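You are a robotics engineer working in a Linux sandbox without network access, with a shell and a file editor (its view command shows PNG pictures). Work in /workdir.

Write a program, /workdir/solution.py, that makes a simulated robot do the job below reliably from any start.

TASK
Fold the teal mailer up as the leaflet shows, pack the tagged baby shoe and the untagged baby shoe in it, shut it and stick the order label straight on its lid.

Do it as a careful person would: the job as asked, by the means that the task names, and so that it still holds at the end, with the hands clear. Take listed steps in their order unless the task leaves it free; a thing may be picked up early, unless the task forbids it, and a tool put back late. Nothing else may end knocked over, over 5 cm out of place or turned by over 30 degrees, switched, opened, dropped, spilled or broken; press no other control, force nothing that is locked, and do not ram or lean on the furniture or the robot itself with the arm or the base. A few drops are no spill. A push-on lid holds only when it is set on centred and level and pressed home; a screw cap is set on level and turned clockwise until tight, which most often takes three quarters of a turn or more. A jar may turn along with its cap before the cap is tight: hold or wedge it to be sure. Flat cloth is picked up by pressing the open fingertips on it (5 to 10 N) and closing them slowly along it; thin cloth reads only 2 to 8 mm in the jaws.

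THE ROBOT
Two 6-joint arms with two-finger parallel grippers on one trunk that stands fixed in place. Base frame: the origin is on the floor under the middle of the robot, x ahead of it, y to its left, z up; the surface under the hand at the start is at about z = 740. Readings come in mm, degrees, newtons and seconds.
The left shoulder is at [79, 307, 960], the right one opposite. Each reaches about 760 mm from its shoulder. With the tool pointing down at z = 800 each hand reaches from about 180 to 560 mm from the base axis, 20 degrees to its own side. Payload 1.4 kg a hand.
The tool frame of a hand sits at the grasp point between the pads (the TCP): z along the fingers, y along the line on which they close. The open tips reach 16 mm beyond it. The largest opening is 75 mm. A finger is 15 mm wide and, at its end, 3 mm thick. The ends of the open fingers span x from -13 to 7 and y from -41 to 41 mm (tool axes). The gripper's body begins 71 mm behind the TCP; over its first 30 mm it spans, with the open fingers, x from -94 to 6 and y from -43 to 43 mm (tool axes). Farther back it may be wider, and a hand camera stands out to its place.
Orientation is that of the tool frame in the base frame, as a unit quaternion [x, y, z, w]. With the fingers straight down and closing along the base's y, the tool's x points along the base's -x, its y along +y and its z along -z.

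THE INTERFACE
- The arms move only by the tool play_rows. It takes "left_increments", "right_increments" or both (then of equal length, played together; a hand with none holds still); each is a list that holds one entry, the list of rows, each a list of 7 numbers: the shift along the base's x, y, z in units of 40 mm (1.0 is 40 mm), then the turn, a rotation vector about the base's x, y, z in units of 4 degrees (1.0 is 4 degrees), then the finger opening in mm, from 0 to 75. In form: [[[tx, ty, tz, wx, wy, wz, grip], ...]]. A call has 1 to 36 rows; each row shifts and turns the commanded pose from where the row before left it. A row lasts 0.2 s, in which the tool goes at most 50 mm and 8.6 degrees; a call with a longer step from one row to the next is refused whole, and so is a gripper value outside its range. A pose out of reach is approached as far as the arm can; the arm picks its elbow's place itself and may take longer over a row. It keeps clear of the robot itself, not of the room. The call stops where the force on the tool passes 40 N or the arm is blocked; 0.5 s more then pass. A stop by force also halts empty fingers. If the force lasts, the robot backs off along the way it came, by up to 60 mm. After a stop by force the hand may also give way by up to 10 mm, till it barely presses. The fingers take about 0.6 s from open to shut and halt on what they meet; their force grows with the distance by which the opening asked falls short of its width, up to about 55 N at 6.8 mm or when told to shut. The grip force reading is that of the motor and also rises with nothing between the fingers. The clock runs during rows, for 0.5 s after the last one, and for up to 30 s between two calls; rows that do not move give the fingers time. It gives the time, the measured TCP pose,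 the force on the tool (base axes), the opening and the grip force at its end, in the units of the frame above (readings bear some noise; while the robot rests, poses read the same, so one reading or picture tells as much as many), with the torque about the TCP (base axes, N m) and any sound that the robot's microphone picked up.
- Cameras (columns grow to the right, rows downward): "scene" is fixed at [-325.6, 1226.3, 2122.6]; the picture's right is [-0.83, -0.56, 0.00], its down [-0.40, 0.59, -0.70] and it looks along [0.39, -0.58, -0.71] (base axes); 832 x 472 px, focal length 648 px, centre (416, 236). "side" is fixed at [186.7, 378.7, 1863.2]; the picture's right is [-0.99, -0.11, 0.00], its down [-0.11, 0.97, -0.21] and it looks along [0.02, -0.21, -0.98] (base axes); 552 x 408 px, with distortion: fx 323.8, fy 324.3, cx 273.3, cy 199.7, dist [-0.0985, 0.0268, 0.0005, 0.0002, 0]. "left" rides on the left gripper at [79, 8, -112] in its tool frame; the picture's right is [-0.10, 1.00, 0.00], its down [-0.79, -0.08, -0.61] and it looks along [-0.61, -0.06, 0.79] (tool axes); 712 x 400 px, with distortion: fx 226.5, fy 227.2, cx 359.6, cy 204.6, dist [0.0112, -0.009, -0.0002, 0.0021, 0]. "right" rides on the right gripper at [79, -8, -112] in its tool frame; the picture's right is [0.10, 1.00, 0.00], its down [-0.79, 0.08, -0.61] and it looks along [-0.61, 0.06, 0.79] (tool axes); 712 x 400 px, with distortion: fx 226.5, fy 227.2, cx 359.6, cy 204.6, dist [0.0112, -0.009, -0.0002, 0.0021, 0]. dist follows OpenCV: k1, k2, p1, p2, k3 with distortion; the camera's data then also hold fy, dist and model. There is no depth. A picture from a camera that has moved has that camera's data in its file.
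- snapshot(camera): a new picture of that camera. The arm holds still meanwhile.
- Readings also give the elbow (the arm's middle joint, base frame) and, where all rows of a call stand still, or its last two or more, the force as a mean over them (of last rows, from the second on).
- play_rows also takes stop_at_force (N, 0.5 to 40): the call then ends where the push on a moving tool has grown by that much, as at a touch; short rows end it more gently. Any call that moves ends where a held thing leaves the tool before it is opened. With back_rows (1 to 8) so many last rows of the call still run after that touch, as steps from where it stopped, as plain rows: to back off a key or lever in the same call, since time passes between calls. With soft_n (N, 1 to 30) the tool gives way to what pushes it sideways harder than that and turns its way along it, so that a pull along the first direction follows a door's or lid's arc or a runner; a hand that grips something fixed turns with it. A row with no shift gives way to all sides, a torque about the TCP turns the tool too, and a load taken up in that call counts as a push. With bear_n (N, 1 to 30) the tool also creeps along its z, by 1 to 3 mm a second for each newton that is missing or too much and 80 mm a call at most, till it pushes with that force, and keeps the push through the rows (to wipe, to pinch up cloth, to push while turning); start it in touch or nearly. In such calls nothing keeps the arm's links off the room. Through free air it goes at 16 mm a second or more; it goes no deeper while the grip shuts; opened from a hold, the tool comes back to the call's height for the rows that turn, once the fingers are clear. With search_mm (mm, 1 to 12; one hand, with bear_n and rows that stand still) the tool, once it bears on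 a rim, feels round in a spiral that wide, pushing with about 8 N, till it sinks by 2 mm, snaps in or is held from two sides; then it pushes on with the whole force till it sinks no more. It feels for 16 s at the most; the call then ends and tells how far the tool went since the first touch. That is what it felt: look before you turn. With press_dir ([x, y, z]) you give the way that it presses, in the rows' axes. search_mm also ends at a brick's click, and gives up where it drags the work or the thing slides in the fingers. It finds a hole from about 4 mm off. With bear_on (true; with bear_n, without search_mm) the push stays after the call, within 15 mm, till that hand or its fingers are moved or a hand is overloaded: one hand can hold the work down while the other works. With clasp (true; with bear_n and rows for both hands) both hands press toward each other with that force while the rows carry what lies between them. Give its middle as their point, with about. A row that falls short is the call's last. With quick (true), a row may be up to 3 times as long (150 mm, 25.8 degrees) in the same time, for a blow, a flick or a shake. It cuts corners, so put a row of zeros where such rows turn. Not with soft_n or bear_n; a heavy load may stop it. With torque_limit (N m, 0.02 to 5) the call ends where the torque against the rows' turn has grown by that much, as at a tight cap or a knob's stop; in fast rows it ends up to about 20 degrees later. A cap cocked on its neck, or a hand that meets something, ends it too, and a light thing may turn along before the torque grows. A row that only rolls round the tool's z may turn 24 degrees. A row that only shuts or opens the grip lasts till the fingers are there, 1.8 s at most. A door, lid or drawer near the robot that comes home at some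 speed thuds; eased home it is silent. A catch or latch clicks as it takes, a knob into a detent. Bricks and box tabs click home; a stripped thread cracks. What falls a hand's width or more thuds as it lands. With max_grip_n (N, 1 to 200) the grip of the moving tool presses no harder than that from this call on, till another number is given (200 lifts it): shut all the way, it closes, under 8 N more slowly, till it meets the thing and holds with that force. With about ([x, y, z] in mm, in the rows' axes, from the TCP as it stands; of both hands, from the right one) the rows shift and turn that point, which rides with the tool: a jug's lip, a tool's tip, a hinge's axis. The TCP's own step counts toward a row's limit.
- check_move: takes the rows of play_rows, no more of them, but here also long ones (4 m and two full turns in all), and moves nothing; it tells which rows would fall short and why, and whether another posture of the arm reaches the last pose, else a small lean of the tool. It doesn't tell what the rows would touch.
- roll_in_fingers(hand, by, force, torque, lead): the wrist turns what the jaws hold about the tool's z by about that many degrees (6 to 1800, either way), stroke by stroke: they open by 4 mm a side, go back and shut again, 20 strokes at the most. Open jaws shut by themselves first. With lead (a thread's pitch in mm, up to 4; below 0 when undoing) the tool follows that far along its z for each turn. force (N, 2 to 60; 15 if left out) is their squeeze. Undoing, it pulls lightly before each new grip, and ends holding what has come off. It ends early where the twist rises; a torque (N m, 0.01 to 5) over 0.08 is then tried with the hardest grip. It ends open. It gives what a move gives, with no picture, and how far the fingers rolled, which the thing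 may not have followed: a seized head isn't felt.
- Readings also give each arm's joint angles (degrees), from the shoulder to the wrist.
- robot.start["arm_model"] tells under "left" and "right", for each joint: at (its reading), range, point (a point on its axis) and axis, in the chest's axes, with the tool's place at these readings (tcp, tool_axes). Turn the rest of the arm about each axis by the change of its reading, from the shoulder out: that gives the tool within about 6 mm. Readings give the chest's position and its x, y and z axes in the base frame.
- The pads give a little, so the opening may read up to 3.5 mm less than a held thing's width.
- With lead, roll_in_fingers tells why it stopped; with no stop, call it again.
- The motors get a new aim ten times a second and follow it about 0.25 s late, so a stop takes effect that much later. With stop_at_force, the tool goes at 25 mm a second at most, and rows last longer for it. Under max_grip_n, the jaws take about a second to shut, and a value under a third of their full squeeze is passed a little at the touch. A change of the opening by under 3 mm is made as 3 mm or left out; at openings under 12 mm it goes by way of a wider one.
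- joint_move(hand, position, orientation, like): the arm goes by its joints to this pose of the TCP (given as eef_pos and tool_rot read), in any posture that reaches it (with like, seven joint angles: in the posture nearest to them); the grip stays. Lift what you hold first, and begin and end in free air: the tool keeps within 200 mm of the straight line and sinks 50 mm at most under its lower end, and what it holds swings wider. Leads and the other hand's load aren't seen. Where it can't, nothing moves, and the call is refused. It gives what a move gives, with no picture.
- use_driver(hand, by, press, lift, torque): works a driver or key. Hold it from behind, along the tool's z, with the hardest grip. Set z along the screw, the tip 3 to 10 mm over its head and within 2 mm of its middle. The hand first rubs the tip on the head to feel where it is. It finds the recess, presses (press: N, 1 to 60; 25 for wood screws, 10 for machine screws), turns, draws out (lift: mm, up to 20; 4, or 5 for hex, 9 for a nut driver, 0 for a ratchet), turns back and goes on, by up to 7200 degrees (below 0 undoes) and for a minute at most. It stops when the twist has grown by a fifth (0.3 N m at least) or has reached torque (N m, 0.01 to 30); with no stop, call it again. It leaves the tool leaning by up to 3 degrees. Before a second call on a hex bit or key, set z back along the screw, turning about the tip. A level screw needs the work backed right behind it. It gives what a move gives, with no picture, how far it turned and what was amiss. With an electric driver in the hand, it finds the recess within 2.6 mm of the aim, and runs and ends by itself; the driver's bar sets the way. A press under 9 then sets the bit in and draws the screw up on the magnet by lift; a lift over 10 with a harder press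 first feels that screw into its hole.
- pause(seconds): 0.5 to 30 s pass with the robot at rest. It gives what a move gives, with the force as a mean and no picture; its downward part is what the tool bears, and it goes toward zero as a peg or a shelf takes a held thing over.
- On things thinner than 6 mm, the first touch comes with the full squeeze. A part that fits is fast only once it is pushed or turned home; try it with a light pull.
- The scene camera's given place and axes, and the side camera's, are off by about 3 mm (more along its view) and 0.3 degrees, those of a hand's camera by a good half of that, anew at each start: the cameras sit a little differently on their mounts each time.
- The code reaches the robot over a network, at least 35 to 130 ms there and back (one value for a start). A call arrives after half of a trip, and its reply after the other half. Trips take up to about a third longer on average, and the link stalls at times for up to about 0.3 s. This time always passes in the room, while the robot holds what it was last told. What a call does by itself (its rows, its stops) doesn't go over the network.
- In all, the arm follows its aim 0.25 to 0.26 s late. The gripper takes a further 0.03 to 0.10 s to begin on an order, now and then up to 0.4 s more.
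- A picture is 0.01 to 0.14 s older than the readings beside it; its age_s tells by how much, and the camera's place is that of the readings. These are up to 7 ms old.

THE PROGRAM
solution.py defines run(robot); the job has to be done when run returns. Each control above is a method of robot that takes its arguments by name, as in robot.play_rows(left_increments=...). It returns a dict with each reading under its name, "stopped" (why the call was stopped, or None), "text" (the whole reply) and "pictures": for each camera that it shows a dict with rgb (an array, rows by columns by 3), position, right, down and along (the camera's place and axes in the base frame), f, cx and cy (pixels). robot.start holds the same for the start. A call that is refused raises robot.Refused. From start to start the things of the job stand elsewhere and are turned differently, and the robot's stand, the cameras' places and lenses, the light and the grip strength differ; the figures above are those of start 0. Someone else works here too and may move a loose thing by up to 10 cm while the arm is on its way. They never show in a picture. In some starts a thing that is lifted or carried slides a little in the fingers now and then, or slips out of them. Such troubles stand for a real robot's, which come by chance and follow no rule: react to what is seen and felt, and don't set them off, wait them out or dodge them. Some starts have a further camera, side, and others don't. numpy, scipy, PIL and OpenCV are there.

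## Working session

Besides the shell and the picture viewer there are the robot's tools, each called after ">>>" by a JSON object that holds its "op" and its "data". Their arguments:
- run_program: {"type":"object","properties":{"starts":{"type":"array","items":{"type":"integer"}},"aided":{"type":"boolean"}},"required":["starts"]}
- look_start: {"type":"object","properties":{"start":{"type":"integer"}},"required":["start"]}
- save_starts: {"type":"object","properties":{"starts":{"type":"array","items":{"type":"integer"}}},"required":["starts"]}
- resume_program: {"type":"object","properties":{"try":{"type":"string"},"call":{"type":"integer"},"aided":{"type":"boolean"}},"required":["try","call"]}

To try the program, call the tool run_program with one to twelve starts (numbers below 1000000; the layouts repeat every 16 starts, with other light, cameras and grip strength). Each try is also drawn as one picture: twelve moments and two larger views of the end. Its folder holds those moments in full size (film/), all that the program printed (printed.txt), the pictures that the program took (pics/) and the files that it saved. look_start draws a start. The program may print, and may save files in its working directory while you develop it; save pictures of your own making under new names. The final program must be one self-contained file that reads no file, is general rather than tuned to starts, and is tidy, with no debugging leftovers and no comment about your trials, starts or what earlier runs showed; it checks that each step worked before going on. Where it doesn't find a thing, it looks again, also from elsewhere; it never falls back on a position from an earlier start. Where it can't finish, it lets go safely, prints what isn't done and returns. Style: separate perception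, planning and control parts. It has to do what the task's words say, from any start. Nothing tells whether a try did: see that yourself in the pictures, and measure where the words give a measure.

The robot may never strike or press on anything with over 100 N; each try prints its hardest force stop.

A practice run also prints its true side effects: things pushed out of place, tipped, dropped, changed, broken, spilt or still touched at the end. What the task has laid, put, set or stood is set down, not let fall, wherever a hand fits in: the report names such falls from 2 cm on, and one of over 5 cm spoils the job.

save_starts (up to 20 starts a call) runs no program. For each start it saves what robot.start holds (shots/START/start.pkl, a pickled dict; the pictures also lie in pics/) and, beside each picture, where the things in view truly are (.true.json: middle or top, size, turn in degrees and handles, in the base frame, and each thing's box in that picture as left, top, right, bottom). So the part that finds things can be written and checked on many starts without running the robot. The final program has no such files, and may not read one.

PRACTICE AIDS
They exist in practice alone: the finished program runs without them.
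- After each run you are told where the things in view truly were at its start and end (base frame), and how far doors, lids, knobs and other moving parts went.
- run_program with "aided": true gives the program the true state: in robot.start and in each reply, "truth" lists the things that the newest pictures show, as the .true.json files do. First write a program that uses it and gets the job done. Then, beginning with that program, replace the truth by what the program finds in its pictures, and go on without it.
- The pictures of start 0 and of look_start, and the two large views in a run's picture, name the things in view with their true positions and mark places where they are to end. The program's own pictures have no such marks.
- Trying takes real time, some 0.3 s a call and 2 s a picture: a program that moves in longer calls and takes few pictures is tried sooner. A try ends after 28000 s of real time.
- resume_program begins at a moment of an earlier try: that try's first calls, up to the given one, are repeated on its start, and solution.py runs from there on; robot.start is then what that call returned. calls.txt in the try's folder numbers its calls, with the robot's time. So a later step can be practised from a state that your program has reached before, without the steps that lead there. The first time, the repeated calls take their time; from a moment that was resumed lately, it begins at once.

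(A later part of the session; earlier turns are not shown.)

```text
truly, parts that move: teal mailer right front ear turns from 90 (shut) to 0 (open) degrees: -0 at the start, -2.3 to 127.6 on the way, 89.6 at the end; teal mailer right wall top turns from 90 (shut) to 0 (open) degrees: 0 at the start, -1.1 to 103.1 on the way, 87.4 at the end; teal mailer right inner wall turns from 90 (shut) to 0 (open) degrees: 0 at the start, -2.6 to 104.1 on the way, 91.9 at the end; teal mailer right outer wall turns from 90 (shut) to 0 (open) degrees: 0 at the start, -4.4 to 90.4 on the way, 89.6 at the end; teal mailer front wall turns from 90 (shut) to 0 (open) degrees: 0 at the start, 0 to 91.4 on the way, 90.4 at the end; teal mailer right back ear turns from 90 (shut) to 0 (open) degrees: 0 at the start, -4.9 to 127.5 on the way, 89.6 at the end; teal mailer back wall turns from 90 (shut) to 0 (open) degrees: -0 at the start, -0.1 to 91.3 on the way, 91.2 at the end; teal mailer left front ear turns from 90 (shut) to 0 (open) degrees: -0 at the start, -2.3 to 127.9 on the way, 89.6 at the end
Trouble trying to fold the second lid wing: it has sprung back.
Trouble trying to fold the right front ear: a move was cut short (stopped in row 6 (left hand): the force on the tool passed its limit at 40 N (the readings are from after the stop); the commanded pose is now the measured one).
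Trouble trying to shut the lid: the lid does not go down.
Trouble trying to shut the lid: the lid does not go down.
Trouble trying to shut the lid: the mailer does not look as it should.

start 21: the program ran to its end; ended at 844 s after 399 calls; force stops 0; side effects: none; picture: runs/083_start21/film.png
truly, at the start (base frame, mm): teal mailer middle [458.0, 158.0, 741.0], turned -136.0 degrees; tagged baby shoe middle [605.0, 390.0, 761.0], turned 159.0 degrees; teal mailer inside top [461.0, 155.0, 742.0], turned -136.0 degrees; untagged baby shoe middle [406.0, 426.0, 761.0], turned 43.0 degrees; order label middle [556.0, -224.0, 815.0], turned -81.0 degrees; teal mailer right inner wall middle [332.0, 34.0, 741.0], turned to 0.0 degrees (shut 90.0, open 0.0); teal mailer right wall top middle [354.0, 56.0, 741.0], turned to 0.0 degrees (shut 90.0, open 0.0); teal mailer right outer wall middle [376.0, 77.0, 741.0], turned to 0.0 degrees (shut 90.0, open 0.0); teal mailer front wall middle [395.0, 223.0, 741.0], turned to 0.0 degrees (shut 90.0, open 0.0); teal mailer right front ear middle [316.0, 144.0, 741.0], turned to -0.0 degrees (shut 90.0, open 0.0); teal mailer right back ear middle [441.0, 16.0, 741.0], turned to 0.0 degrees (shut 90.0, open 0.0); teal mailer left front ear middle [475.0, 299.0, 741.0], turned to -0.0 degrees (shut 90.0, open 0.0); teal mailer right lid wing middle [515.0, -43.0, 741.0], turned to 0.0 degrees (shut 90.0, open 0.0); teal mailer back wall middle [522.0, 93.0, 741.0], turned to -0.0 degrees (shut 90.0, open 0.0); teal mailer left outer wall middle [541.0, 238.0, 741.0], turned to 0.0 degrees (shut 90.0, open 0.0); teal mailer left wall top middle [563.0, 260.0, 741.0], turned to 0.0 degrees (shut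 90.0, open 0.0)
truly, at the end (base frame, mm): teal mailer middle [401.0, -3.0, 741.0], turned -91.0 degrees; tagged baby shoe middle [373.0, -13.0, 763.0], turned 87.0 degrees; teal mailer inside top [405.0, -4.0, 742.0], turned -91.0 degrees; untagged baby shoe middle [419.0, -1.0, 763.0], turned -89.0 degrees; order label middle [556.0, -224.0, 815.0], turned -81.0 degrees; teal mailer right wall top middle [400.0, -87.0, 799.0], turned to 87.8 degrees (shut 90.0, open 0.0); teal mailer left wall top middle [401.0, 80.0, 799.0], turned to 89.0 degrees (shut 90.0, open 0.0); teal mailer right front ear middle [365.0, -87.0, 768.0], turned to 89.6 degrees (shut 90.0, open 0.0); teal mailer left front ear middle [367.0, 81.0, 768.0], turned to 89.6 degrees (shut 90.0, open 0.0); teal mailer right outer wall middle [400.0, -89.0, 770.0], turned to 89.6 degrees (shut 90.0, open 0.0); teal mailer right inner wall middle [400.0, -85.0, 771.0], turned to 91.9 degrees (shut 90.0, open 0.0); teal mailer left outer wall middle [401.0, 83.0, 770.0], turned to 89.6 degrees (shut 90.0, open 0.0); teal mailer left inner wall middle [401.0, 78.0, 771.0], turned to 90.7 degrees (shut 90.0, open 0.0); teal mailer right back ear middle [434.0, -87.0, 769.0], turned to 89.6 degrees (shut 90.0, open 0.0); teal mailer right lid wing middle [508.0, -85.0, 848.0], turned to 83.8 degrees (shut 90.0, open 0.0); teal mailer left back ear middle [436.0, 80.0, 769.0], turned to 89.6 degrees (shut 90.0, open 0.0)
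truly, parts that move: teal mailer right inner wall turns from 90 (shut) to 0 (open) degrees: 0 at the start, 0 to 109.2 on the way, 91.9 at the end; teal mailer right wall top turns from 90 (shut) to 0 (open) degrees: 0 at the start, -0.4 to 102.9 on the way, 87.8 at the end; teal mailer right outer wall turns from 90 (shut) to 0 (open) degrees: 0 at the start, -5.2 to 90.4 on the way, 89.6 at the end; teal mailer front wall turns from 90 (shut) to 0 (open) degrees: 0 at the start, 0 to 91.3 on the way, 90.1 at the end; teal mailer right front ear turns from 90 (shut) to 0 (open) degrees: -0 at the start, -4.2 to 126.9 on the way, 89.6 at the end; teal mailer right back ear turns from 90 (shut) to 0 (open) degrees: 0 at the start, -4.6 to 126.8 on the way, 89.6 at the end; teal mailer left front ear turns from 90 (shut) to 0 (open) degrees: -0 at the start, -4.2 to 128.2 on the way, 89.6 at the end; teal mailer right lid wing turns from 90 (shut) to 0 (open) degrees: 0 at the start, -0.3 to 90.7 on the way, 83.8 at the end
Trouble trying to shut the lid: the mailer does not look as it should.
Trouble trying to shut the lid: the mailer does not look as it should.
Trouble trying to shut the lid: the mailer does not look as it should.

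start 23: the program ran to its end; ended at 801 s after 397 calls; force stops 0; side effects: none; picture: runs/083_start23/film.png
truly, at the start (base frame, mm): teal mailer middle [508.0, 173.0, 741.0], turned -170.0 degrees; tagged baby shoe middle [436.0, 336.0, 761.0], turned 142.0 degrees; teal mailer inside top [509.0, 170.0, 742.0], turned -170.0 degrees; untagged baby shoe middle [400.0, 472.0, 761.0], turned 12.0 degrees; order label middle [469.0, -362.0, 815.0], turned -78.0 degrees; teal mailer right front ear middle [383.0, 242.0, 741.0], turned to -0.0 degrees (shut 90.0, open 0.0); teal mailer right inner wall middle [333.0, 143.0, 741.0], turned to 0.0 degrees (shut 90.0, open 0.0); teal mailer right back ear middle [414.0, 66.0, 741.0], turned to 0.0 degrees (shut 90.0, open 0.0); teal mailer right wall top middle [364.0, 148.0, 741.0], turned to 0.0 degrees (shut 90.0, open 0.0); teal mailer right lid wing middle [442.0, -24.0, 741.0], turned to 0.0 degrees (shut 90.0, open 0.0); teal mailer right outer wall middle [395.0, 154.0, 741.0], turned to 0.0 degrees (shut 90.0, open 0.0); teal mailer front wall middle [492.0, 263.0, 741.0], turned to 0.0 degrees (shut 90.0, open 0.0); teal mailer back wall middle [524.0, 84.0, 741.0], turned to -0.0 degrees (shut 90.0, open 0.0); teal mailer lid middle [539.0, -5.0, 741.0], turned to 0.0 degrees (shut 90.0, open 0.0); teal mailer left front ear middle [602.0, 281.0, 741.0], turned to -0.0 degrees (shut 90.0, open 0.0); teal mailer tuck flap middle [554.0, -90.0, 741.0], turned to -0.0 degrees (shut 90.0, open 0.0)
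truly, at the end (base frame, mm): teal mailer middle [390.0, -4.0, 741.0], turned -93.0 degrees; tagged baby shoe middle [358.0, -15.0, 763.0], turned 81.0 degrees; teal mailer inside top [394.0, -4.0, 742.0], turned -93.0 degrees; untagged baby shoe middle [403.0, -8.0, 763.0], turned -92.0 degrees; order label middle [469.0, -362.0, 815.0], turned -78.0 degrees; label feeder middle [508.0, -353.0, 777.0], turned -78.0 degrees; teal mailer right wall top middle [386.0, -88.0, 799.0], turned to 88.1 degrees (shut 90.0, open 0.0); teal mailer left wall top middle [394.0, 80.0, 799.0], turned to 87.9 degrees (shut 90.0, open 0.0); teal mailer right front ear middle [352.0, -86.0, 768.0], turned to 89.6 degrees (shut 90.0, open 0.0); teal mailer right outer wall middle [386.0, -90.0, 770.0], turned to 89.6 degrees (shut 90.0, open 0.0); teal mailer left front ear middle [359.0, 81.0, 768.0], turned to 89.6 degrees (shut 90.0, open 0.0); teal mailer right inner wall middle [386.0, -85.0, 771.0], turned to 91.8 degrees (shut 90.0, open 0.0); teal mailer left outer wall middle [394.0, 82.0, 770.0], turned to 89.6 degrees (shut 90.0, open 0.0); teal mailer left inner wall middle [394.0, 77.0, 771.0], turned to 91.8 degrees (shut 90.0, open 0.0); teal mailer right back ear middle [421.0, -89.0, 769.0], turned to 89.6 degrees (shut 90.0, open 0.0); teal mailer right lid wing middle [494.0, -89.0, 848.0], turned to 84.2 degrees (shut 90.0, open 0.0)
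truly, parts that move: teal mailer right front ear turns from 90 (shut) to 0 (open) degrees: -0 at the start, -3.1 to 126.9 on the way, 89.6 at the end; teal mailer right inner wall turns from 90 (shut) to 0 (open) degrees: 0 at the start, -1.5 to 107.9 on the way, 91.8 at the end; teal mailer right back ear turns from 90 (shut) to 0 (open) degrees: 0 at the start, -5.3 to 127.3 on the way, 89.6 at the end; teal mailer right wall top turns from 90 (shut) to 0 (open) degrees: 0 at the start, -0.5 to 100 on the way, 88.1 at the end; teal mailer right lid wing turns from 90 (shut) to 0 (open) degrees: 0 at the start, 0 to 89.8 on the way, 84.2 at the end; teal mailer right outer wall turns from 90 (shut) to 0 (open) degrees: 0 at the start, -5.5 to 90.4 on the way, 89.6 at the end; teal mailer front wall turns from 90 (shut) to 0 (open) degrees: 0 at the start, 0 to 91.3 on the way, 90.3 at the end; teal mailer back wall turns from 90 (shut) to 0 (open) degrees: -0 at the start, -0.1 to 89.5 on the way, 89.5 at the end
Trouble trying to shut the lid: the mailer does not look as it should.
Trouble trying to shut the lid: the mailer does not look as it should.
Trouble trying to shut the lid: the mailer does not look as it should.

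start 24: the program ran to its end; ended at 866 s after 418 calls; force stops 0; side effects: baby shoe0 on the floor; baby shoe1 on the floor; picture: runs/083_start24/film.png
truly, at the start (base frame, mm): teal mailer middle [482.0, 32.0, 741.0], turned -59.0 degrees; tagged baby shoe middle [656.0, 234.0, 762.0], turned -101.0 degrees; teal mailer inside top [485.0, 34.0, 742.0], turned -59.0 degrees; untagged baby shoe middle [458.0, 330.0, 761.0], turned -96.0 degrees; order label middle [488.0, -315.0, 815.0], turned -90.0 degrees; teal mailer left inner wall middle [390.0, 184.0, 741.0], turned to -0.0 degrees (shut 90.0, open 0.0); teal mailer left wall top middle [406.0, 157.0, 741.0], turned to -0.0 degrees (shut 90.0, open 0.0); teal mailer left outer wall middle [422.0, 131.0, 741.0], turned to 0.0 degrees (shut 90.0, open 0.0); teal mailer front wall middle [405.0, -15.0, 741.0], turned to 0.0 degrees (shut 90.0, open 0.0); teal mailer left front ear middle [348.0, 81.0, 741.0], turned to 0.0 degrees (shut 90.0, open 0.0); teal mailer right front ear middle [463.0, -109.0, 741.0], turned to -0.0 degrees (shut 90.0, open 0.0); teal mailer left back ear middle [501.0, 174.0, 741.0], turned to 0.0 degrees (shut 90.0, open 0.0); teal mailer right outer wall middle [542.0, -66.0, 741.0], turned to -0.0 degrees (shut 90.0, open 0.0); teal mailer right wall top middle [558.0, -93.0, 741.0], turned to -0.0 degrees (shut 90.0, open 0.0); teal mailer left lid wing middle [587.0, 212.0, 741.0], turned to 0.0 degrees (shut 90.0, open 0.0); teal mailer back wall middle [560.0, 79.0, 741.0], turned to 0.0 degrees (shut 90.0, open 0.0)
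truly, at the end (base frame, mm): teal mailer middle [381.0, 26.0, 85.0], turned 7.0 degrees; tagged baby shoe middle [319.0, -22.0, 20.0], turned -70.0 degrees; teal mailer inside top [381.0, 23.0, 88.0], turned 7.0 degrees; untagged baby shoe middle [381.0, -125.0, 19.0], turned -142.0 degrees; order label middle [488.0, -315.0, 815.0], turned -90.0 degrees; label feeder middle [529.0, -314.0, 777.0], turned -90.0 degrees
truly, parts that move: teal mailer left inner wall turns from 90 (shut) to 0 (open) degrees: -0 at the start, -0.7 to 105.8 on the way, 91.7 at the end; teal mailer left wall top turns from 90 (shut) to 0 (open) degrees: -0 at the start, -0.5 to 103.5 on the way, 88.4 at the end; teal mailer left outer wall turns from 90 (shut) to 0 (open) degrees: 0 at the start, -5.3 to 90.4 on the way, 89.6 at the end; teal mailer front wall turns from 90 (shut) to 0 (open) degrees: 0 at the start, 0 to 91.4 on the way, 90.7 at the end; teal mailer left front ear turns from 90 (shut) to 0 (open) degrees: 0 at the start, -2.2 to 127.2 on the way, 89.6 at the end; teal mailer right front ear turns from 90 (shut) to 0 (open) degrees: -0 at the start, -2.2 to 127.8 on the way, 89.6 at the end; teal mailer left back ear turns from 90 (shut) to 0 (open) degrees: 0 at the start, -5.3 to 127.6 on the way, 89.6 at the end; teal mailer right outer wall turns from 90 (shut) to 0 (open) degrees: -0 at the start, -5.6 to 90.4 on the way, 89.6 at the end
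Trouble trying to fold the second lid wing: it has sprung back.

start 25: the program ran to its end; ended at 840 s after 405 calls; force stops 0; side effects: none; picture: runs/083_start25/film.png
truly, at the start (base frame, mm): teal mailer middle [259.0, 150.0, 741.0], turned -111.0 degrees; tagged baby shoe middle [368.0, 392.0, 761.0], turned -10.0 degrees; teal mailer inside top [262.0, 148.0, 742.0], turned -111.0 degrees; untagged baby shoe middle [471.0, 497.0, 761.0], turned 13.0 degrees; order label middle [281.0, -271.0, 815.0], turned -53.0 degrees; teal mailer right back ear middle [302.0, 14.0, 741.0], turned to 0.0 degrees (shut 90.0, open 0.0); teal mailer right outer wall middle [217.0, 43.0, 741.0], turned to 0.0 degrees (shut 90.0, open 0.0); teal mailer right wall top middle [205.0, 14.0, 741.0], turned to 0.0 degrees (shut 90.0, open 0.0); teal mailer right inner wall middle [194.0, -15.0, 741.0], turned to 0.0 degrees (shut 90.0, open 0.0); teal mailer back wall middle [344.0, 117.0, 741.0], turned to -0.0 degrees (shut 90.0, open 0.0); teal mailer right lid wing middle [393.0, -10.0, 741.0], turned to 0.0 degrees (shut 90.0, open 0.0); teal mailer right front ear middle [135.0, 79.0, 741.0], turned to -0.0 degrees (shut 90.0, open 0.0); teal mailer lid middle [427.0, 84.0, 741.0], turned to 0.0 degrees (shut 90.0, open 0.0); teal mailer front wall middle [174.0, 183.0, 741.0], turned to 0.0 degrees (shut 90.0, open 0.0); teal mailer left wall top middle [312.0, 286.0, 741.0], turned to 0.0 degrees (shut 90.0, open 0.0); teal mailer left front ear middle [216.0, 286.0, 741.0], turned to -0.0 degrees (shut 90.0, open 0.0)
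truly, at the end (base frame, mm): teal mailer middle [405.0, 75.0, 741.0], turned -69.0 degrees; tagged baby shoe middle [379.0, 68.0, 763.0], turned -66.0 degrees; teal mailer inside top [409.0, 76.0, 742.0], turned -69.0 degrees; untagged baby shoe middle [420.0, 89.0, 763.0], turned -68.0 degrees; order label middle [281.0, -271.0, 815.0], turned -53.0 degrees; label feeder middle [313.0, -246.0, 777.0], turned -53.0 degrees; teal mailer left lid wing middle [477.0, 187.0, 849.0], turned to 85.2 degrees (shut 90.0, open 0.0); teal mailer left wall top middle [376.0, 153.0, 799.0], turned to 87.9 degrees (shut 90.0, open 0.0); teal mailer left outer wall middle [375.0, 155.0, 770.0], turned to 89.6 degrees (shut 90.0, open 0.0); teal mailer left back ear middle [408.0, 165.0, 768.0], turned to 89.6 degrees (shut 90.0, open 0.0); teal mailer left inner wall middle [377.0, 151.0, 771.0], turned to 91.9 degrees (shut 90.0, open 0.0); teal mailer left front ear middle [344.0, 141.0, 768.0], turned to 89.6 degrees (shut 90.0, open 0.0); teal mailer tuck flap middle [552.0, 131.0, 881.0], turned to 87.4 degrees (shut 90.0, open 0.0); teal mailer lid middle [513.0, 116.0, 829.0], turned to -61.1 degrees (shut 90.0, open 0.0); teal mailer back wall middle [463.0, 97.0, 770.0], turned to 90.2 degrees (shut 90.0, open 0.0); teal mailer front wall middle [348.0, 53.0, 770.0], turned to 90.7 degrees (shut 90.0, open 0.0)
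truly, parts that move: teal mailer right back ear turns from 90 (shut) to 0 (open) degrees: 0 at the start, -3.8 to 127.4 on the way, 89.6 at the end; teal mailer right outer wall turns from 90 (shut) to 0 (open) degrees: 0 at the start, -4.6 to 90.4 on the way, 89.6 at the end; teal mailer right wall top turns from 90 (shut) to 0 (open) degrees: 0 at the start, -0.5 to 103.2 on the way, 89 at the end; teal mailer right inner wall turns from 90 (shut) to 0 (open) degrees: 0 at the start, 0 to 106.3 on the way, 90.6 at the end; teal mailer back wall turns from 90 (shut) to 0 (open) degrees: -0 at the start, -0.1 to 90.9 on the way, 90.2 at the end; teal mailer right lid wing turns from 90 (shut) to 0 (open) degrees: 0 at the start, 0 to 90.6 on the way, 85 at the end; teal mailer right front ear turns from 90 (shut) to 0 (open) degrees: -0 at the start, -0.6 to 127.4 on the way, 89.6 at the end; teal mailer lid turns from 90 (shut) to 0 (open) degrees: 0 at the start, -69.2 to 0.1 on the way, -61.1 at the end
Trouble trying to shut the lid: the mailer does not look as it should.
Trouble trying to shut the lid: the mailer does not look as it should.
Trouble trying to shut the lid: the mailer does not look as it should.

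start 26: the program ran to its end; ended at 836 s after 402 calls; force stops 0; side effects: none; picture: runs/083_start26/film.png
truly, at the start (base frame, mm): teal mailer middle [299.0, 138.0, 741.0], turned -88.0 degrees; tagged baby shoe middle [383.0, 406.0, 761.0], turned 150.0 degrees; teal mailer inside top [303.0, 138.0, 742.0], turned -88.0 degrees; untagged baby shoe middle [241.0, 445.0, 761.0], turned -88.0 degrees; order label middle [451.0, -165.0, 815.0], turned -117.0 degrees; teal mailer right outer wall middle [303.0, 23.0, 741.0], turned to 0.0 degrees (shut 90.0, open 0.0); teal mailer right wall top middle [305.0, -8.0, 741.0], turned to 0.0 degrees (shut 90.0, open 0.0); teal mailer right front ear middle [214.0, 24.0, 741.0], turned to -0.0 degrees (shut 90.0, open 0.0); teal mailer right inner wall middle [306.0, -39.0, 741.0], turned to 0.0 degrees (shut 90.0, open 0.0); teal mailer right back ear middle [393.0, 30.0, 741.0], turned to 0.0 degrees (shut 90.0, open 0.0); teal mailer front wall middle [209.0, 134.0, 741.0], turned to 0.0 degrees (shut 90.0, open 0.0); teal mailer left inner wall middle [293.0, 315.0, 741.0], turned to 0.0 degrees (shut 90.0, open 0.0); teal mailer left wall top middle [294.0, 284.0, 741.0], turned to 0.0 degrees (shut 90.0, open 0.0); teal mailer left outer wall middle [295.0, 253.0, 741.0], turned to 0.0 degrees (shut 90.0, open 0.0); teal mailer left front ear middle [206.0, 245.0, 741.0], turned to -0.0 degrees (shut 90.0, open 0.0); teal mailer back wall middle [390.0, 141.0, 741.0], turned to -0.0 degrees (shut 90.0, open 0.0)
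truly, at the end (base frame, mm): teal mailer middle [344.0, 152.0, 741.0], turned -89.0 degrees; tagged baby shoe middle [432.0, 496.0, 761.0], turned 180.0 degrees; teal mailer inside top [348.0, 152.0, 742.0], turned -89.0 degrees; untagged baby shoe middle [271.0, 496.0, 761.0], turned 178.0 degrees; order label middle [451.0, -165.0, 815.0], turned -117.0 degrees; teal mailer left inner wall middle [342.0, 296.0, 811.0], turned to 0.4 degrees (shut 90.0, open 0.0); teal mailer left wall top middle [343.0, 277.0, 787.0], turned to 1.8 degrees (shut 90.0, open 0.0); teal mailer left outer wall middle [343.0, 257.0, 763.0], turned to 49.1 degrees (shut 90.0, open 0.0); teal mailer left front ear middle [309.0, 235.0, 768.0], turned to 88.7 degrees (shut 90.0, open 0.0); teal mailer left lid wing middle [449.0, 233.0, 849.0], turned to 84.5 degrees (shut 90.0, open 0.0); teal mailer left back ear middle [377.0, 236.0, 768.0], turned to 88.6 degrees (shut 90.0, open 0.0); teal mailer front wall middle [283.0, 151.0, 770.0], turned to 91.3 degrees (shut 90.0, open 0.0); teal mailer lid middle [458.0, 153.0, 828.0], turned to -62.2 degrees (shut 90.0, open 0.0); teal mailer back wall middle [406.0, 153.0, 770.0], turned to 91.1 degrees (shut 90.0, open 0.0); teal mailer tuck flap middle [500.0, 154.0, 881.0], turned to 86.9 degrees (shut 90.0, open 0.0); label feeder middle [487.0, -184.0, 777.0], turned -117.0 degrees
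truly, parts that move: teal mailer right outer wall turns from 90 (shut) to 0 (open) degrees: 0 at the start, -5.5 to 90.4 on the way, 89.6 at the end; teal mailer right wall top turns from 90 (shut) to 0 (open) degrees: 0 at the start, -0.5 to 103.2 on the way, 88.6 at the end; teal mailer right front ear turns from 90 (shut) to 0 (open) degrees: -0 at the start, -2 to 127.6 on the way, 89.6 at the end; teal mailer right inner wall turns from 90 (shut) to 0 (open) degrees: 0 at the start, 0 to 108.1 on the way, 91.7 at the end; teal mailer right back ear turns from 90 (shut) to 0 (open) degrees: 0 at the start, -6.2 to 127.6 on the way, 89.6 at the end; teal mailer front wall turns from 90 (shut) to 0 (open) degrees: 0 at the start, 0 to 91.3 on the way, 91.3 at the end; teal mailer left inner wall turns from 90 (shut) to 0 (open) degrees: 0 at the start, 0 to 14.1 on the way, 0.4 at the end; teal mailer left wall top turns from 90 (shut) to 0 (open) degrees: 0 at the start, -0.6 to 53.6 on the way, 1.8 at the end
Trouble trying to lock the right side: a move was cut short (out of reach).
Trouble trying to lock the right side: the mailer was not where it had been.
Trouble trying to lock the right side: the tabs did not click into their slots.

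start 28: the program ran to its end; ended at 903 s after 434 calls; force stops 0; side effects: none; picture: runs/083_start28/film.png
truly, at the start (base frame, mm): teal mailer middle [453.0, 329.0, 741.0], turned -120.0 degrees; tagged baby shoe middle [649.0, 421.0, 761.0], turned 93.0 degrees; teal mailer inside top [457.0, 327.0, 742.0], turned -120.0 degrees; untagged baby shoe middle [517.0, 589.0, 761.0], turned -30.0 degrees; order label middle [503.0, -207.0, 815.0], turned -91.0 degrees; teal mailer right inner wall middle [364.0, 176.0, 741.0], turned to 0.0 degrees (shut 90.0, open 0.0); teal mailer right wall top middle [380.0, 202.0, 741.0], turned to 0.0 degrees (shut 90.0, open 0.0); teal mailer right front ear middle [320.0, 278.0, 741.0], turned to -0.0 degrees (shut 90.0, open 0.0); teal mailer front wall middle [375.0, 374.0, 741.0], turned to 0.0 degrees (shut 90.0, open 0.0); teal mailer right outer wall middle [395.0, 229.0, 741.0], turned to 0.0 degrees (shut 90.0, open 0.0); teal mailer right back ear middle [475.0, 188.0, 741.0], turned to 0.0 degrees (shut 90.0, open 0.0); teal mailer left front ear middle [432.0, 470.0, 741.0], turned to -0.0 degrees (shut 90.0, open 0.0); teal mailer left outer wall middle [511.0, 428.0, 741.0], turned to 0.0 degrees (shut 90.0, open 0.0); teal mailer back wall middle [532.0, 283.0, 741.0], turned to -0.0 degrees (shut 90.0, open 0.0); teal mailer left wall top middle [527.0, 455.0, 741.0], turned to 0.0 degrees (shut 90.0, open 0.0); teal mailer right lid wing middle [562.0, 151.0, 741.0], turned to 0.0 degrees (shut 90.0, open 0.0)
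truly, at the end (base frame, mm): teal mailer middle [389.0, -7.0, 741.0], turned -93.0 degrees; tagged baby shoe middle [362.0, -12.0, 763.0], turned -95.0 degrees; teal mailer inside top [393.0, -7.0, 742.0], turned -93.0 degrees; untagged baby shoe middle [411.0, 3.0, 763.0], turned -105.0 degrees; order label middle [503.0, -207.0, 815.0], turned -91.0 degrees; teal mailer right wall top middle [384.0, -91.0, 799.0], turned to 87.7 degrees (shut 90.0, open 0.0); teal mailer left wall top middle [394.0, 76.0, 799.0], turned to 88.1 degrees (shut 90.0, open 0.0); teal mailer left front ear middle [360.0, 78.0, 768.0], turned to 89.6 degrees (shut 90.0, open 0.0); teal mailer right front ear middle [350.0, -89.0, 768.0], turned to 89.6 degrees (shut 90.0, open 0.0); teal mailer right outer wall middle [384.0, -93.0, 770.0], turned to 89.5 degrees (shut 90.0, open 0.0); teal mailer left outer wall middle [394.0, 79.0, 770.0], turned to 89.6 degrees (shut 90.0, open 0.0); label feeder middle [544.0, -208.0, 777.0], turned -91.0 degrees; teal mailer right inner wall middle [385.0, -88.0, 771.0], turned to 91.8 degrees (shut 90.0, open 0.0); teal mailer left inner wall middle [394.0, 74.0, 771.0], turned to 91.7 degrees (shut 90.0, open 0.0); teal mailer right back ear middle [419.0, -93.0, 769.0], turned to 89.5 degrees (shut 90.0, open 0.0); teal mailer right lid wing middle [494.0, -93.0, 847.0], turned to 84.1 degrees (shut 90.0, open 0.0)
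truly, parts that move: teal mailer right inner wall turns from 90 (shut) to 0 (open) degrees: 0 at the start, -0.2 to 106 on the way, 91.8 at the end; teal mailer right wall top turns from 90 (shut) to 0 (open) degrees: 0 at the start, -0.5 to 103.4 on the way, 87.7 at the end; teal mailer right front ear turns from 90 (shut) to 0 (open) degrees: -0 at the start, -1.7 to 127.5 on the way, 89.6 at the end; teal mailer front wall turns from 90 (shut) to 0 (open) degrees: 0 at the start, 0 to 90.8 on the way, 90.2 at the end; teal mailer right outer wall turns from 90 (shut) to 0 (open) degrees: 0 at the start, -6.4 to 90.4 on the way, 89.5 at the end; teal mailer right back ear turns from 90 (shut) to 0 (open) degrees: 0 at the start, -5.7 to 127.4 on the way, 89.5 at the end; teal mailer left front ear turns from 90 (shut) to 0 (open) degrees: -0 at the start, -1.7 to 128.4 on the way, 89.6 at the end; teal mailer left outer wall turns from 90 (shut) to 0 (open) degrees: 0 at the start, -5.7 to 90.4 on the way, 89.6 at the end
Trouble trying to shut the lid: the mailer does not look as it should.
Trouble trying to shut the lid: the mailer does not look as it should.
Trouble trying to shut the lid: the mailer does not look as it should.

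start 29: the program ran to its end; ended at 1080 s after 512 calls; force stops 0; side effects: none; picture: runs/083_start29/film.png
truly, at the start (base frame, mm): teal mailer middle [394.0, 202.0, 741.0], turned -177.0 degrees; tagged baby shoe middle [619.0, 363.0, 761.0], turned -1.0 degrees; teal mailer inside top [395.0, 198.0, 742.0], turned -177.0 degrees; untagged baby shoe middle [416.0, 485.0, 761.0], turned -101.0 degrees; order label middle [423.0, -174.0, 815.0], turned -67.0 degrees; teal mailer right lid wing middle [306.0, 13.0, 741.0], turned to 0.0 degrees (shut 90.0, open 0.0); teal mailer right front ear middle [278.0, 285.0, 741.0], turned to -0.0 degrees (shut 90.0, open 0.0); teal mailer right back ear middle [289.0, 106.0, 741.0], turned to 0.0 degrees (shut 90.0, open 0.0); teal mailer right outer wall middle [280.0, 195.0, 741.0], turned to -0.0 degrees (shut 90.0, open 0.0); teal mailer right wall top middle [248.0, 193.0, 741.0], turned to 0.0 degrees (shut 90.0, open 0.0); teal mailer right inner wall middle [218.0, 192.0, 741.0], turned to 0.0 degrees (shut 90.0, open 0.0); teal mailer front wall middle [389.0, 292.0, 741.0], turned to 0.0 degrees (shut 90.0, open 0.0); teal mailer lid middle [405.0, 21.0, 741.0], turned to 0.0 degrees (shut 90.0, open 0.0); teal mailer back wall middle [400.0, 111.0, 741.0], turned to -0.0 degrees (shut 90.0, open 0.0); teal mailer tuck flap middle [410.0, -65.0, 741.0], turned to -0.0 degrees (shut 90.0, open 0.0); teal mailer left front ear middle [500.0, 298.0, 741.0], turned to -0.0 degrees (shut 90.0, open 0.0)
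truly, at the end (base frame, mm): teal mailer middle [316.0, 9.0, 741.0], turned -51.0 degrees; tagged baby shoe middle [293.0, -6.0, 763.0], turned -49.0 degrees; teal mailer inside top [319.0, 12.0, 742.0], turned -51.0 degrees; untagged baby shoe middle [337.0, 14.0, 763.0], turned 129.0 degrees; order label middle [423.0, -174.0, 815.0], turned -67.0 degrees; teal mailer left lid wing middle [297.0, 97.0, 863.0], turned to 84.0 degrees (shut 90.0, open 0.0); label feeder middle [460.0, -158.0, 777.0], turned -67.0 degrees; teal mailer left back ear middle [289.0, 95.0, 768.0], turned to 89.6 degrees (shut 90.0, open 0.0); teal mailer left wall top middle [263.0, 74.0, 799.0], turned to 89.3 degrees (shut 90.0, open 0.0); teal mailer right front ear middle [342.0, -77.0, 768.0], turned to 89.6 degrees (shut 90.0, open 0.0); teal mailer lid middle [365.0, 49.0, 860.0], turned to -2.5 degrees (shut 90.0, open 0.0); teal mailer tuck flap middle [346.0, 34.0, 921.0], turned to 90.6 degrees (shut 90.0, open 0.0); teal mailer left outer wall middle [261.0, 76.0, 770.0], turned to 89.6 degrees (shut 90.0, open 0.0); teal mailer right wall top middle [369.0, -56.0, 799.0], turned to 89.0 degrees (shut 90.0, open 0.0); teal mailer left inner wall middle [264.0, 72.0, 771.0], turned to 90.3 degrees (shut 90.0, open 0.0); teal mailer right outer wall middle [370.0, -58.0, 770.0], turned to 89.5 degrees (shut 90.0, open 0.0)
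truly, parts that move: teal mailer right lid wing turns from 90 (shut) to 0 (open) degrees: 0 at the start, 0 to 91.5 on the way, 83.9 at the end; teal mailer right front ear turns from 90 (shut) to 0 (open) degrees: -0 at the start, -4.1 to 127.9 on the way, 89.6 at the end; teal mailer right back ear turns from 90 (shut) to 0 (open) degrees: 0 at the start, -6.1 to 128.1 on the way, 89.6 at the end; teal mailer right outer wall turns from 90 (shut) to 0 (open) degrees: -0 at the start, -3.6 to 90.4 on the way, 89.5 at the end; teal mailer right wall top turns from 90 (shut) to 0 (open) degrees: 0 at the start, -1 to 103 on the way, 89 at the end; teal mailer right inner wall turns from 90 (shut) to 0 (open) degrees: 0 at the start, -2.7 to 104.6 on the way, 90.3 at the end; teal mailer front wall turns from 90 (shut) to 0 (open) degrees: 0 at the start, 0 to 91.3 on the way, 90.1 at the end; teal mailer lid turns from 90 (shut) to 0 (open) degrees: 0 at the start, -69.2 to 24.2 on the way, -2.5 at the end
Trouble trying to shut the lid: the lid does not go down.
Trouble trying to shut the lid: the lid does not go down.
Trouble trying to shut the lid: the mailer was not where it had been.

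start 30: the program ran to its end; ended at 801 s after 391 calls; force stops 0; side effects: none; picture: runs/083_start30/film.png
truly, at the start (base frame, mm): teal mailer middle [268.0, 49.0, 741.0], turned -106.0 degrees; tagged baby shoe middle [299.0, 287.0, 761.0], turned -162.0 degrees; teal mailer inside top [272.0, 48.0, 742.0], turned -106.0 degrees; untagged baby shoe middle [494.0, 340.0, 761.0], turned -79.0 degrees; order label middle [445.0, -402.0, 815.0], turned -97.0 degrees; teal mailer left inner wall middle [317.0, 219.0, 741.0], turned to 0.0 degrees (shut 90.0, open 0.0); teal mailer right outer wall middle [237.0, -62.0, 741.0], turned to 0.0 degrees (shut 90.0, open 0.0); teal mailer left wall top middle [308.0, 189.0, 741.0], turned to 0.0 degrees (shut 90.0, open 0.0); teal mailer right wall top middle [228.0, -92.0, 741.0], turned to 0.0 degrees (shut 90.0, open 0.0); teal mailer right back ear middle [324.0, -83.0, 741.0], turned to 0.0 degrees (shut 90.0, open 0.0); teal mailer left outer wall middle [300.0, 159.0, 741.0], turned to 0.0 degrees (shut 90.0, open 0.0); teal mailer right inner wall middle [220.0, -122.0, 741.0], turned to 0.0 degrees (shut 90.0, open 0.0); teal mailer back wall middle [356.0, 24.0, 741.0], turned to -0.0 degrees (shut 90.0, open 0.0); teal mailer right front ear middle [152.0, -34.0, 741.0], turned to -0.0 degrees (shut 90.0, open 0.0); teal mailer left front ear middle [212.0, 180.0, 741.0], turned to -0.0 degrees (shut 90.0, open 0.0); teal mailer left back ear middle [385.0, 131.0, 741.0], turned to 0.0 degrees (shut 90.0, open 0.0)
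truly, at the end (base frame, mm): teal mailer middle [358.0, 8.0, 741.0], turned -91.0 degrees; tagged baby shoe middle [327.0, -2.0, 763.0], turned 89.0 degrees; teal mailer inside top [362.0, 7.0, 742.0], turned -91.0 degrees; untagged baby shoe middle [376.0, 16.0, 763.0], turned -92.0 degrees; order label middle [445.0, -402.0, 815.0], turned -97.0 degrees; label feeder middle [485.0, -407.0, 777.0], turned -97.0 degrees; teal mailer left wall top middle [359.0, 91.0, 799.0], turned to 88.4 degrees (shut 90.0, open 0.0); teal mailer right wall top middle [357.0, -76.0, 799.0], turned to 89.0 degrees (shut 90.0, open 0.0); teal mailer left front ear middle [325.0, 92.0, 768.0], turned to 89.6 degrees (shut 90.0, open 0.0); teal mailer left outer wall middle [359.0, 94.0, 770.0], turned to 89.6 degrees (shut 90.0, open 0.0); teal mailer right front ear middle [323.0, -76.0, 768.0], turned to 89.6 degrees (shut 90.0, open 0.0); teal mailer left inner wall middle [359.0, 89.0, 771.0], turned to 91.5 degrees (shut 90.0, open 0.0); teal mailer right outer wall middle [357.0, -78.0, 770.0], turned to 89.5 degrees (shut 90.0, open 0.0); teal mailer right inner wall middle [357.0, -73.0, 771.0], turned to 90.5 degrees (shut 90.0, open 0.0); teal mailer left back ear middle [394.0, 91.0, 769.0], turned to 89.6 degrees (shut 90.0, open 0.0); teal mailer right back ear middle [392.0, -76.0, 769.0], turned to 89.6 degrees (shut 90.0, open 0.0)
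truly, parts that move: teal mailer left inner wall turns from 90 (shut) to 0 (open) degrees: 0 at the start, -0.8 to 106.7 on the way, 91.5 at the end; teal mailer right outer wall turns from 90 (shut) to 0 (open) degrees: 0 at the start, -3.8 to 90.4 on the way, 89.5 at the end; teal mailer left wall top turns from 90 (shut) to 0 (open) degrees: 0 at the start, -1.3 to 103.4 on the way, 88.4 at the end; teal mailer right wall top turns from 90 (shut) to 0 (open) degrees: 0 at the start, -0.8 to 102.2 on the way, 89 at the end; teal mailer right back ear turns from 90 (shut) to 0 (open) degrees: 0 at the start, -6.4 to 128.2 on the way, 89.6 at the end; teal mailer left outer wall turns from 90 (shut) to 0 (open) degrees: 0 at the start, -5.4 to 90.4 on the way, 89.6 at the end; teal mailer right inner wall turns from 90 (shut) to 0 (open) degrees: 0 at the start, -2.1 to 106.4 on the way, 90.5 at the end; teal mailer back wall turns from 90 (shut) to 0 (open) degrees: -0 at the start, -0.1 to 90.1 on the way, 89.5 at the end
Trouble trying to shut the lid: the mailer does not look as it should.
Trouble trying to shut the lid: the mailer does not look as it should.
Trouble trying to shut the lid: the mailer does not look as it should.

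start 31: the program ran to its end; ended at 927 s after 439 calls; force stops 0; side effects: none; picture: runs/083_start31/film.png
truly, at the start (base frame, mm): teal mailer middle [379.0, -45.0, 741.0], turned -99.0 degrees; tagged baby shoe middle [395.0, 259.0, 761.0], turned 162.0 degrees; teal mailer inside top [382.0, -46.0, 742.0], turned -99.0 degrees; untagged baby shoe middle [421.0, 422.0, 761.0], turned 55.0 degrees; order label middle [431.0, -416.0, 815.0], turned -56.0 degrees; teal mailer right front ear middle [272.0, -140.0, 741.0], turned to -0.0 degrees (shut 90.0, open 0.0); teal mailer right outer wall middle [360.0, -159.0, 741.0], turned to 0.0 degrees (shut 90.0, open 0.0); teal mailer left front ear middle [308.0, 79.0, 741.0], turned to -0.0 degrees (shut 90.0, open 0.0); teal mailer right wall top middle [355.0, -190.0, 741.0], turned to 0.0 degrees (shut 90.0, open 0.0); teal mailer right inner wall middle [350.0, -220.0, 741.0], turned to 0.0 degrees (shut 90.0, open 0.0); teal mailer left inner wall middle [407.0, 130.0, 741.0], turned to 0.0 degrees (shut 90.0, open 0.0); teal mailer left wall top middle [402.0, 99.0, 741.0], turned to 0.0 degrees (shut 90.0, open 0.0); teal mailer front wall middle [289.0, -31.0, 741.0], turned to 0.0 degrees (shut 90.0, open 0.0); teal mailer left outer wall middle [397.0, 68.0, 741.0], turned to 0.0 degrees (shut 90.0, open 0.0); teal mailer right back ear middle [449.0, -169.0, 741.0], turned to 0.0 degrees (shut 90.0, open 0.0); teal mailer back wall middle [468.0, -60.0, 741.0], turned to -0.0 degrees (shut 90.0, open 0.0)
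truly, at the end (base frame, mm): teal mailer middle [384.0, -56.0, 741.0], turned -28.0 degrees; tagged baby shoe middle [405.0, -43.0, 763.0], turned 152.0 degrees; teal mailer inside top [386.0, -52.0, 742.0], turned -28.0 degrees; untagged baby shoe middle [379.0, -81.0, 763.0], turned -29.0 degrees; order label middle [431.0, -416.0, 815.0], turned -56.0 degrees; label feeder middle [464.0, -394.0, 777.0], turned -56.0 degrees; teal mailer front wall middle [355.0, -110.0, 770.0], turned to 89.8 degrees (shut 90.0, open 0.0); teal mailer right front ear middle [441.0, -126.0, 769.0], turned to 89.6 degrees (shut 90.0, open 0.0); teal mailer right wall top middle [458.0, -96.0, 799.0], turned to 87.5 degrees (shut 90.0, open 0.0); teal mailer tuck flap middle [398.0, -30.0, 919.0], turned to 89.0 degrees (shut 90.0, open 0.0); teal mailer right inner wall middle [455.0, -94.0, 771.0], turned to 91.7 degrees (shut 90.0, open 0.0); teal mailer right outer wall middle [460.0, -97.0, 770.0], turned to 89.5 degrees (shut 90.0, open 0.0); teal mailer right lid wing middle [472.0, -62.0, 861.0], turned to 83.5 degrees (shut 90.0, open 0.0); teal mailer left lid wing middle [332.0, 14.0, 861.0], turned to 84.4 degrees (shut 90.0, open 0.0); teal mailer left front ear middle [294.0, -46.0, 769.0], turned to 89.6 degrees (shut 90.0, open 0.0); teal mailer left wall top middle [311.0, -16.0, 799.0], turned to 88.6 degrees (shut 90.0, open 0.0)
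truly, parts that move: teal mailer right front ear turns from 90 (shut) to 0 (open) degrees: -0 at the start, -1.5 to 127.2 on the way, 89.6 at the end; teal mailer right outer wall turns from 90 (shut) to 0 (open) degrees: 0 at the start, -4.8 to 90.4 on the way, 89.5 at the end; teal mailer left front ear turns from 90 (shut) to 0 (open) degrees: -0 at the start, -1.5 to 127.3 on the way, 89.6 at the end; teal mailer right wall top turns from 90 (shut) to 0 (open) degrees: 0 at the start, -1.3 to 102 on the way, 87.5 at the end; teal mailer right inner wall turns from 90 (shut) to 0 (open) degrees: 0 at the start, -3.4 to 105.3 on the way, 91.7 at the end; teal mailer left inner wall turns from 90 (shut) to 0 (open) degrees: 0 at the start, -0.4 to 103.2 on the way, 90.7 at the end; teal mailer left wall top turns from 90 (shut) to 0 (open) degrees: 0 at the start, -0.5 to 103.3 on the way, 88.6 at the end; teal mailer front wall turns from 90 (shut) to 0 (open) degrees: 0 at the start, 0 to 91.3 on the way, 89.8 at the end
Trouble trying to shut the lid: the lid does not go down.
Trouble trying to shut the lid: the lid does not go down.
Trouble trying to shut the lid: the lid does not go down.
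```

```bash
cd /workdir && ls runs | tail -20 && wc -l src/*.py && cat lg.sh
```

```text
080_start2
080_start3
080_start4
080_start5
080_start6
080_start7
081_start3
082_start10
083_start16
083_start17
083_start19
083_start21
083_start23
083_start24
083_start25
083_start26
083_start28
083_start29
083_start30
083_start31
   320 src/a_geometry.py
   120 src/b_mailer.py
   593 src/c_perception.py
   531 src/d_recipes.py
   362 src/d_routes.py
   291 src/e_control.py
   494 src/f_job.py
  2711 total
#!/bin/bash
# logs of the newest run (all its starts); optional grep -v pattern
n=$(ls /workdir/runs | tail -1 | cut -d_ -f1)
for d in /workdir/runs/${n}_*; do echo "== $(basename $d)"; grep -v -E "${1:-^$}" $d/log.txt | cut -c1-260; done; date +%T
```

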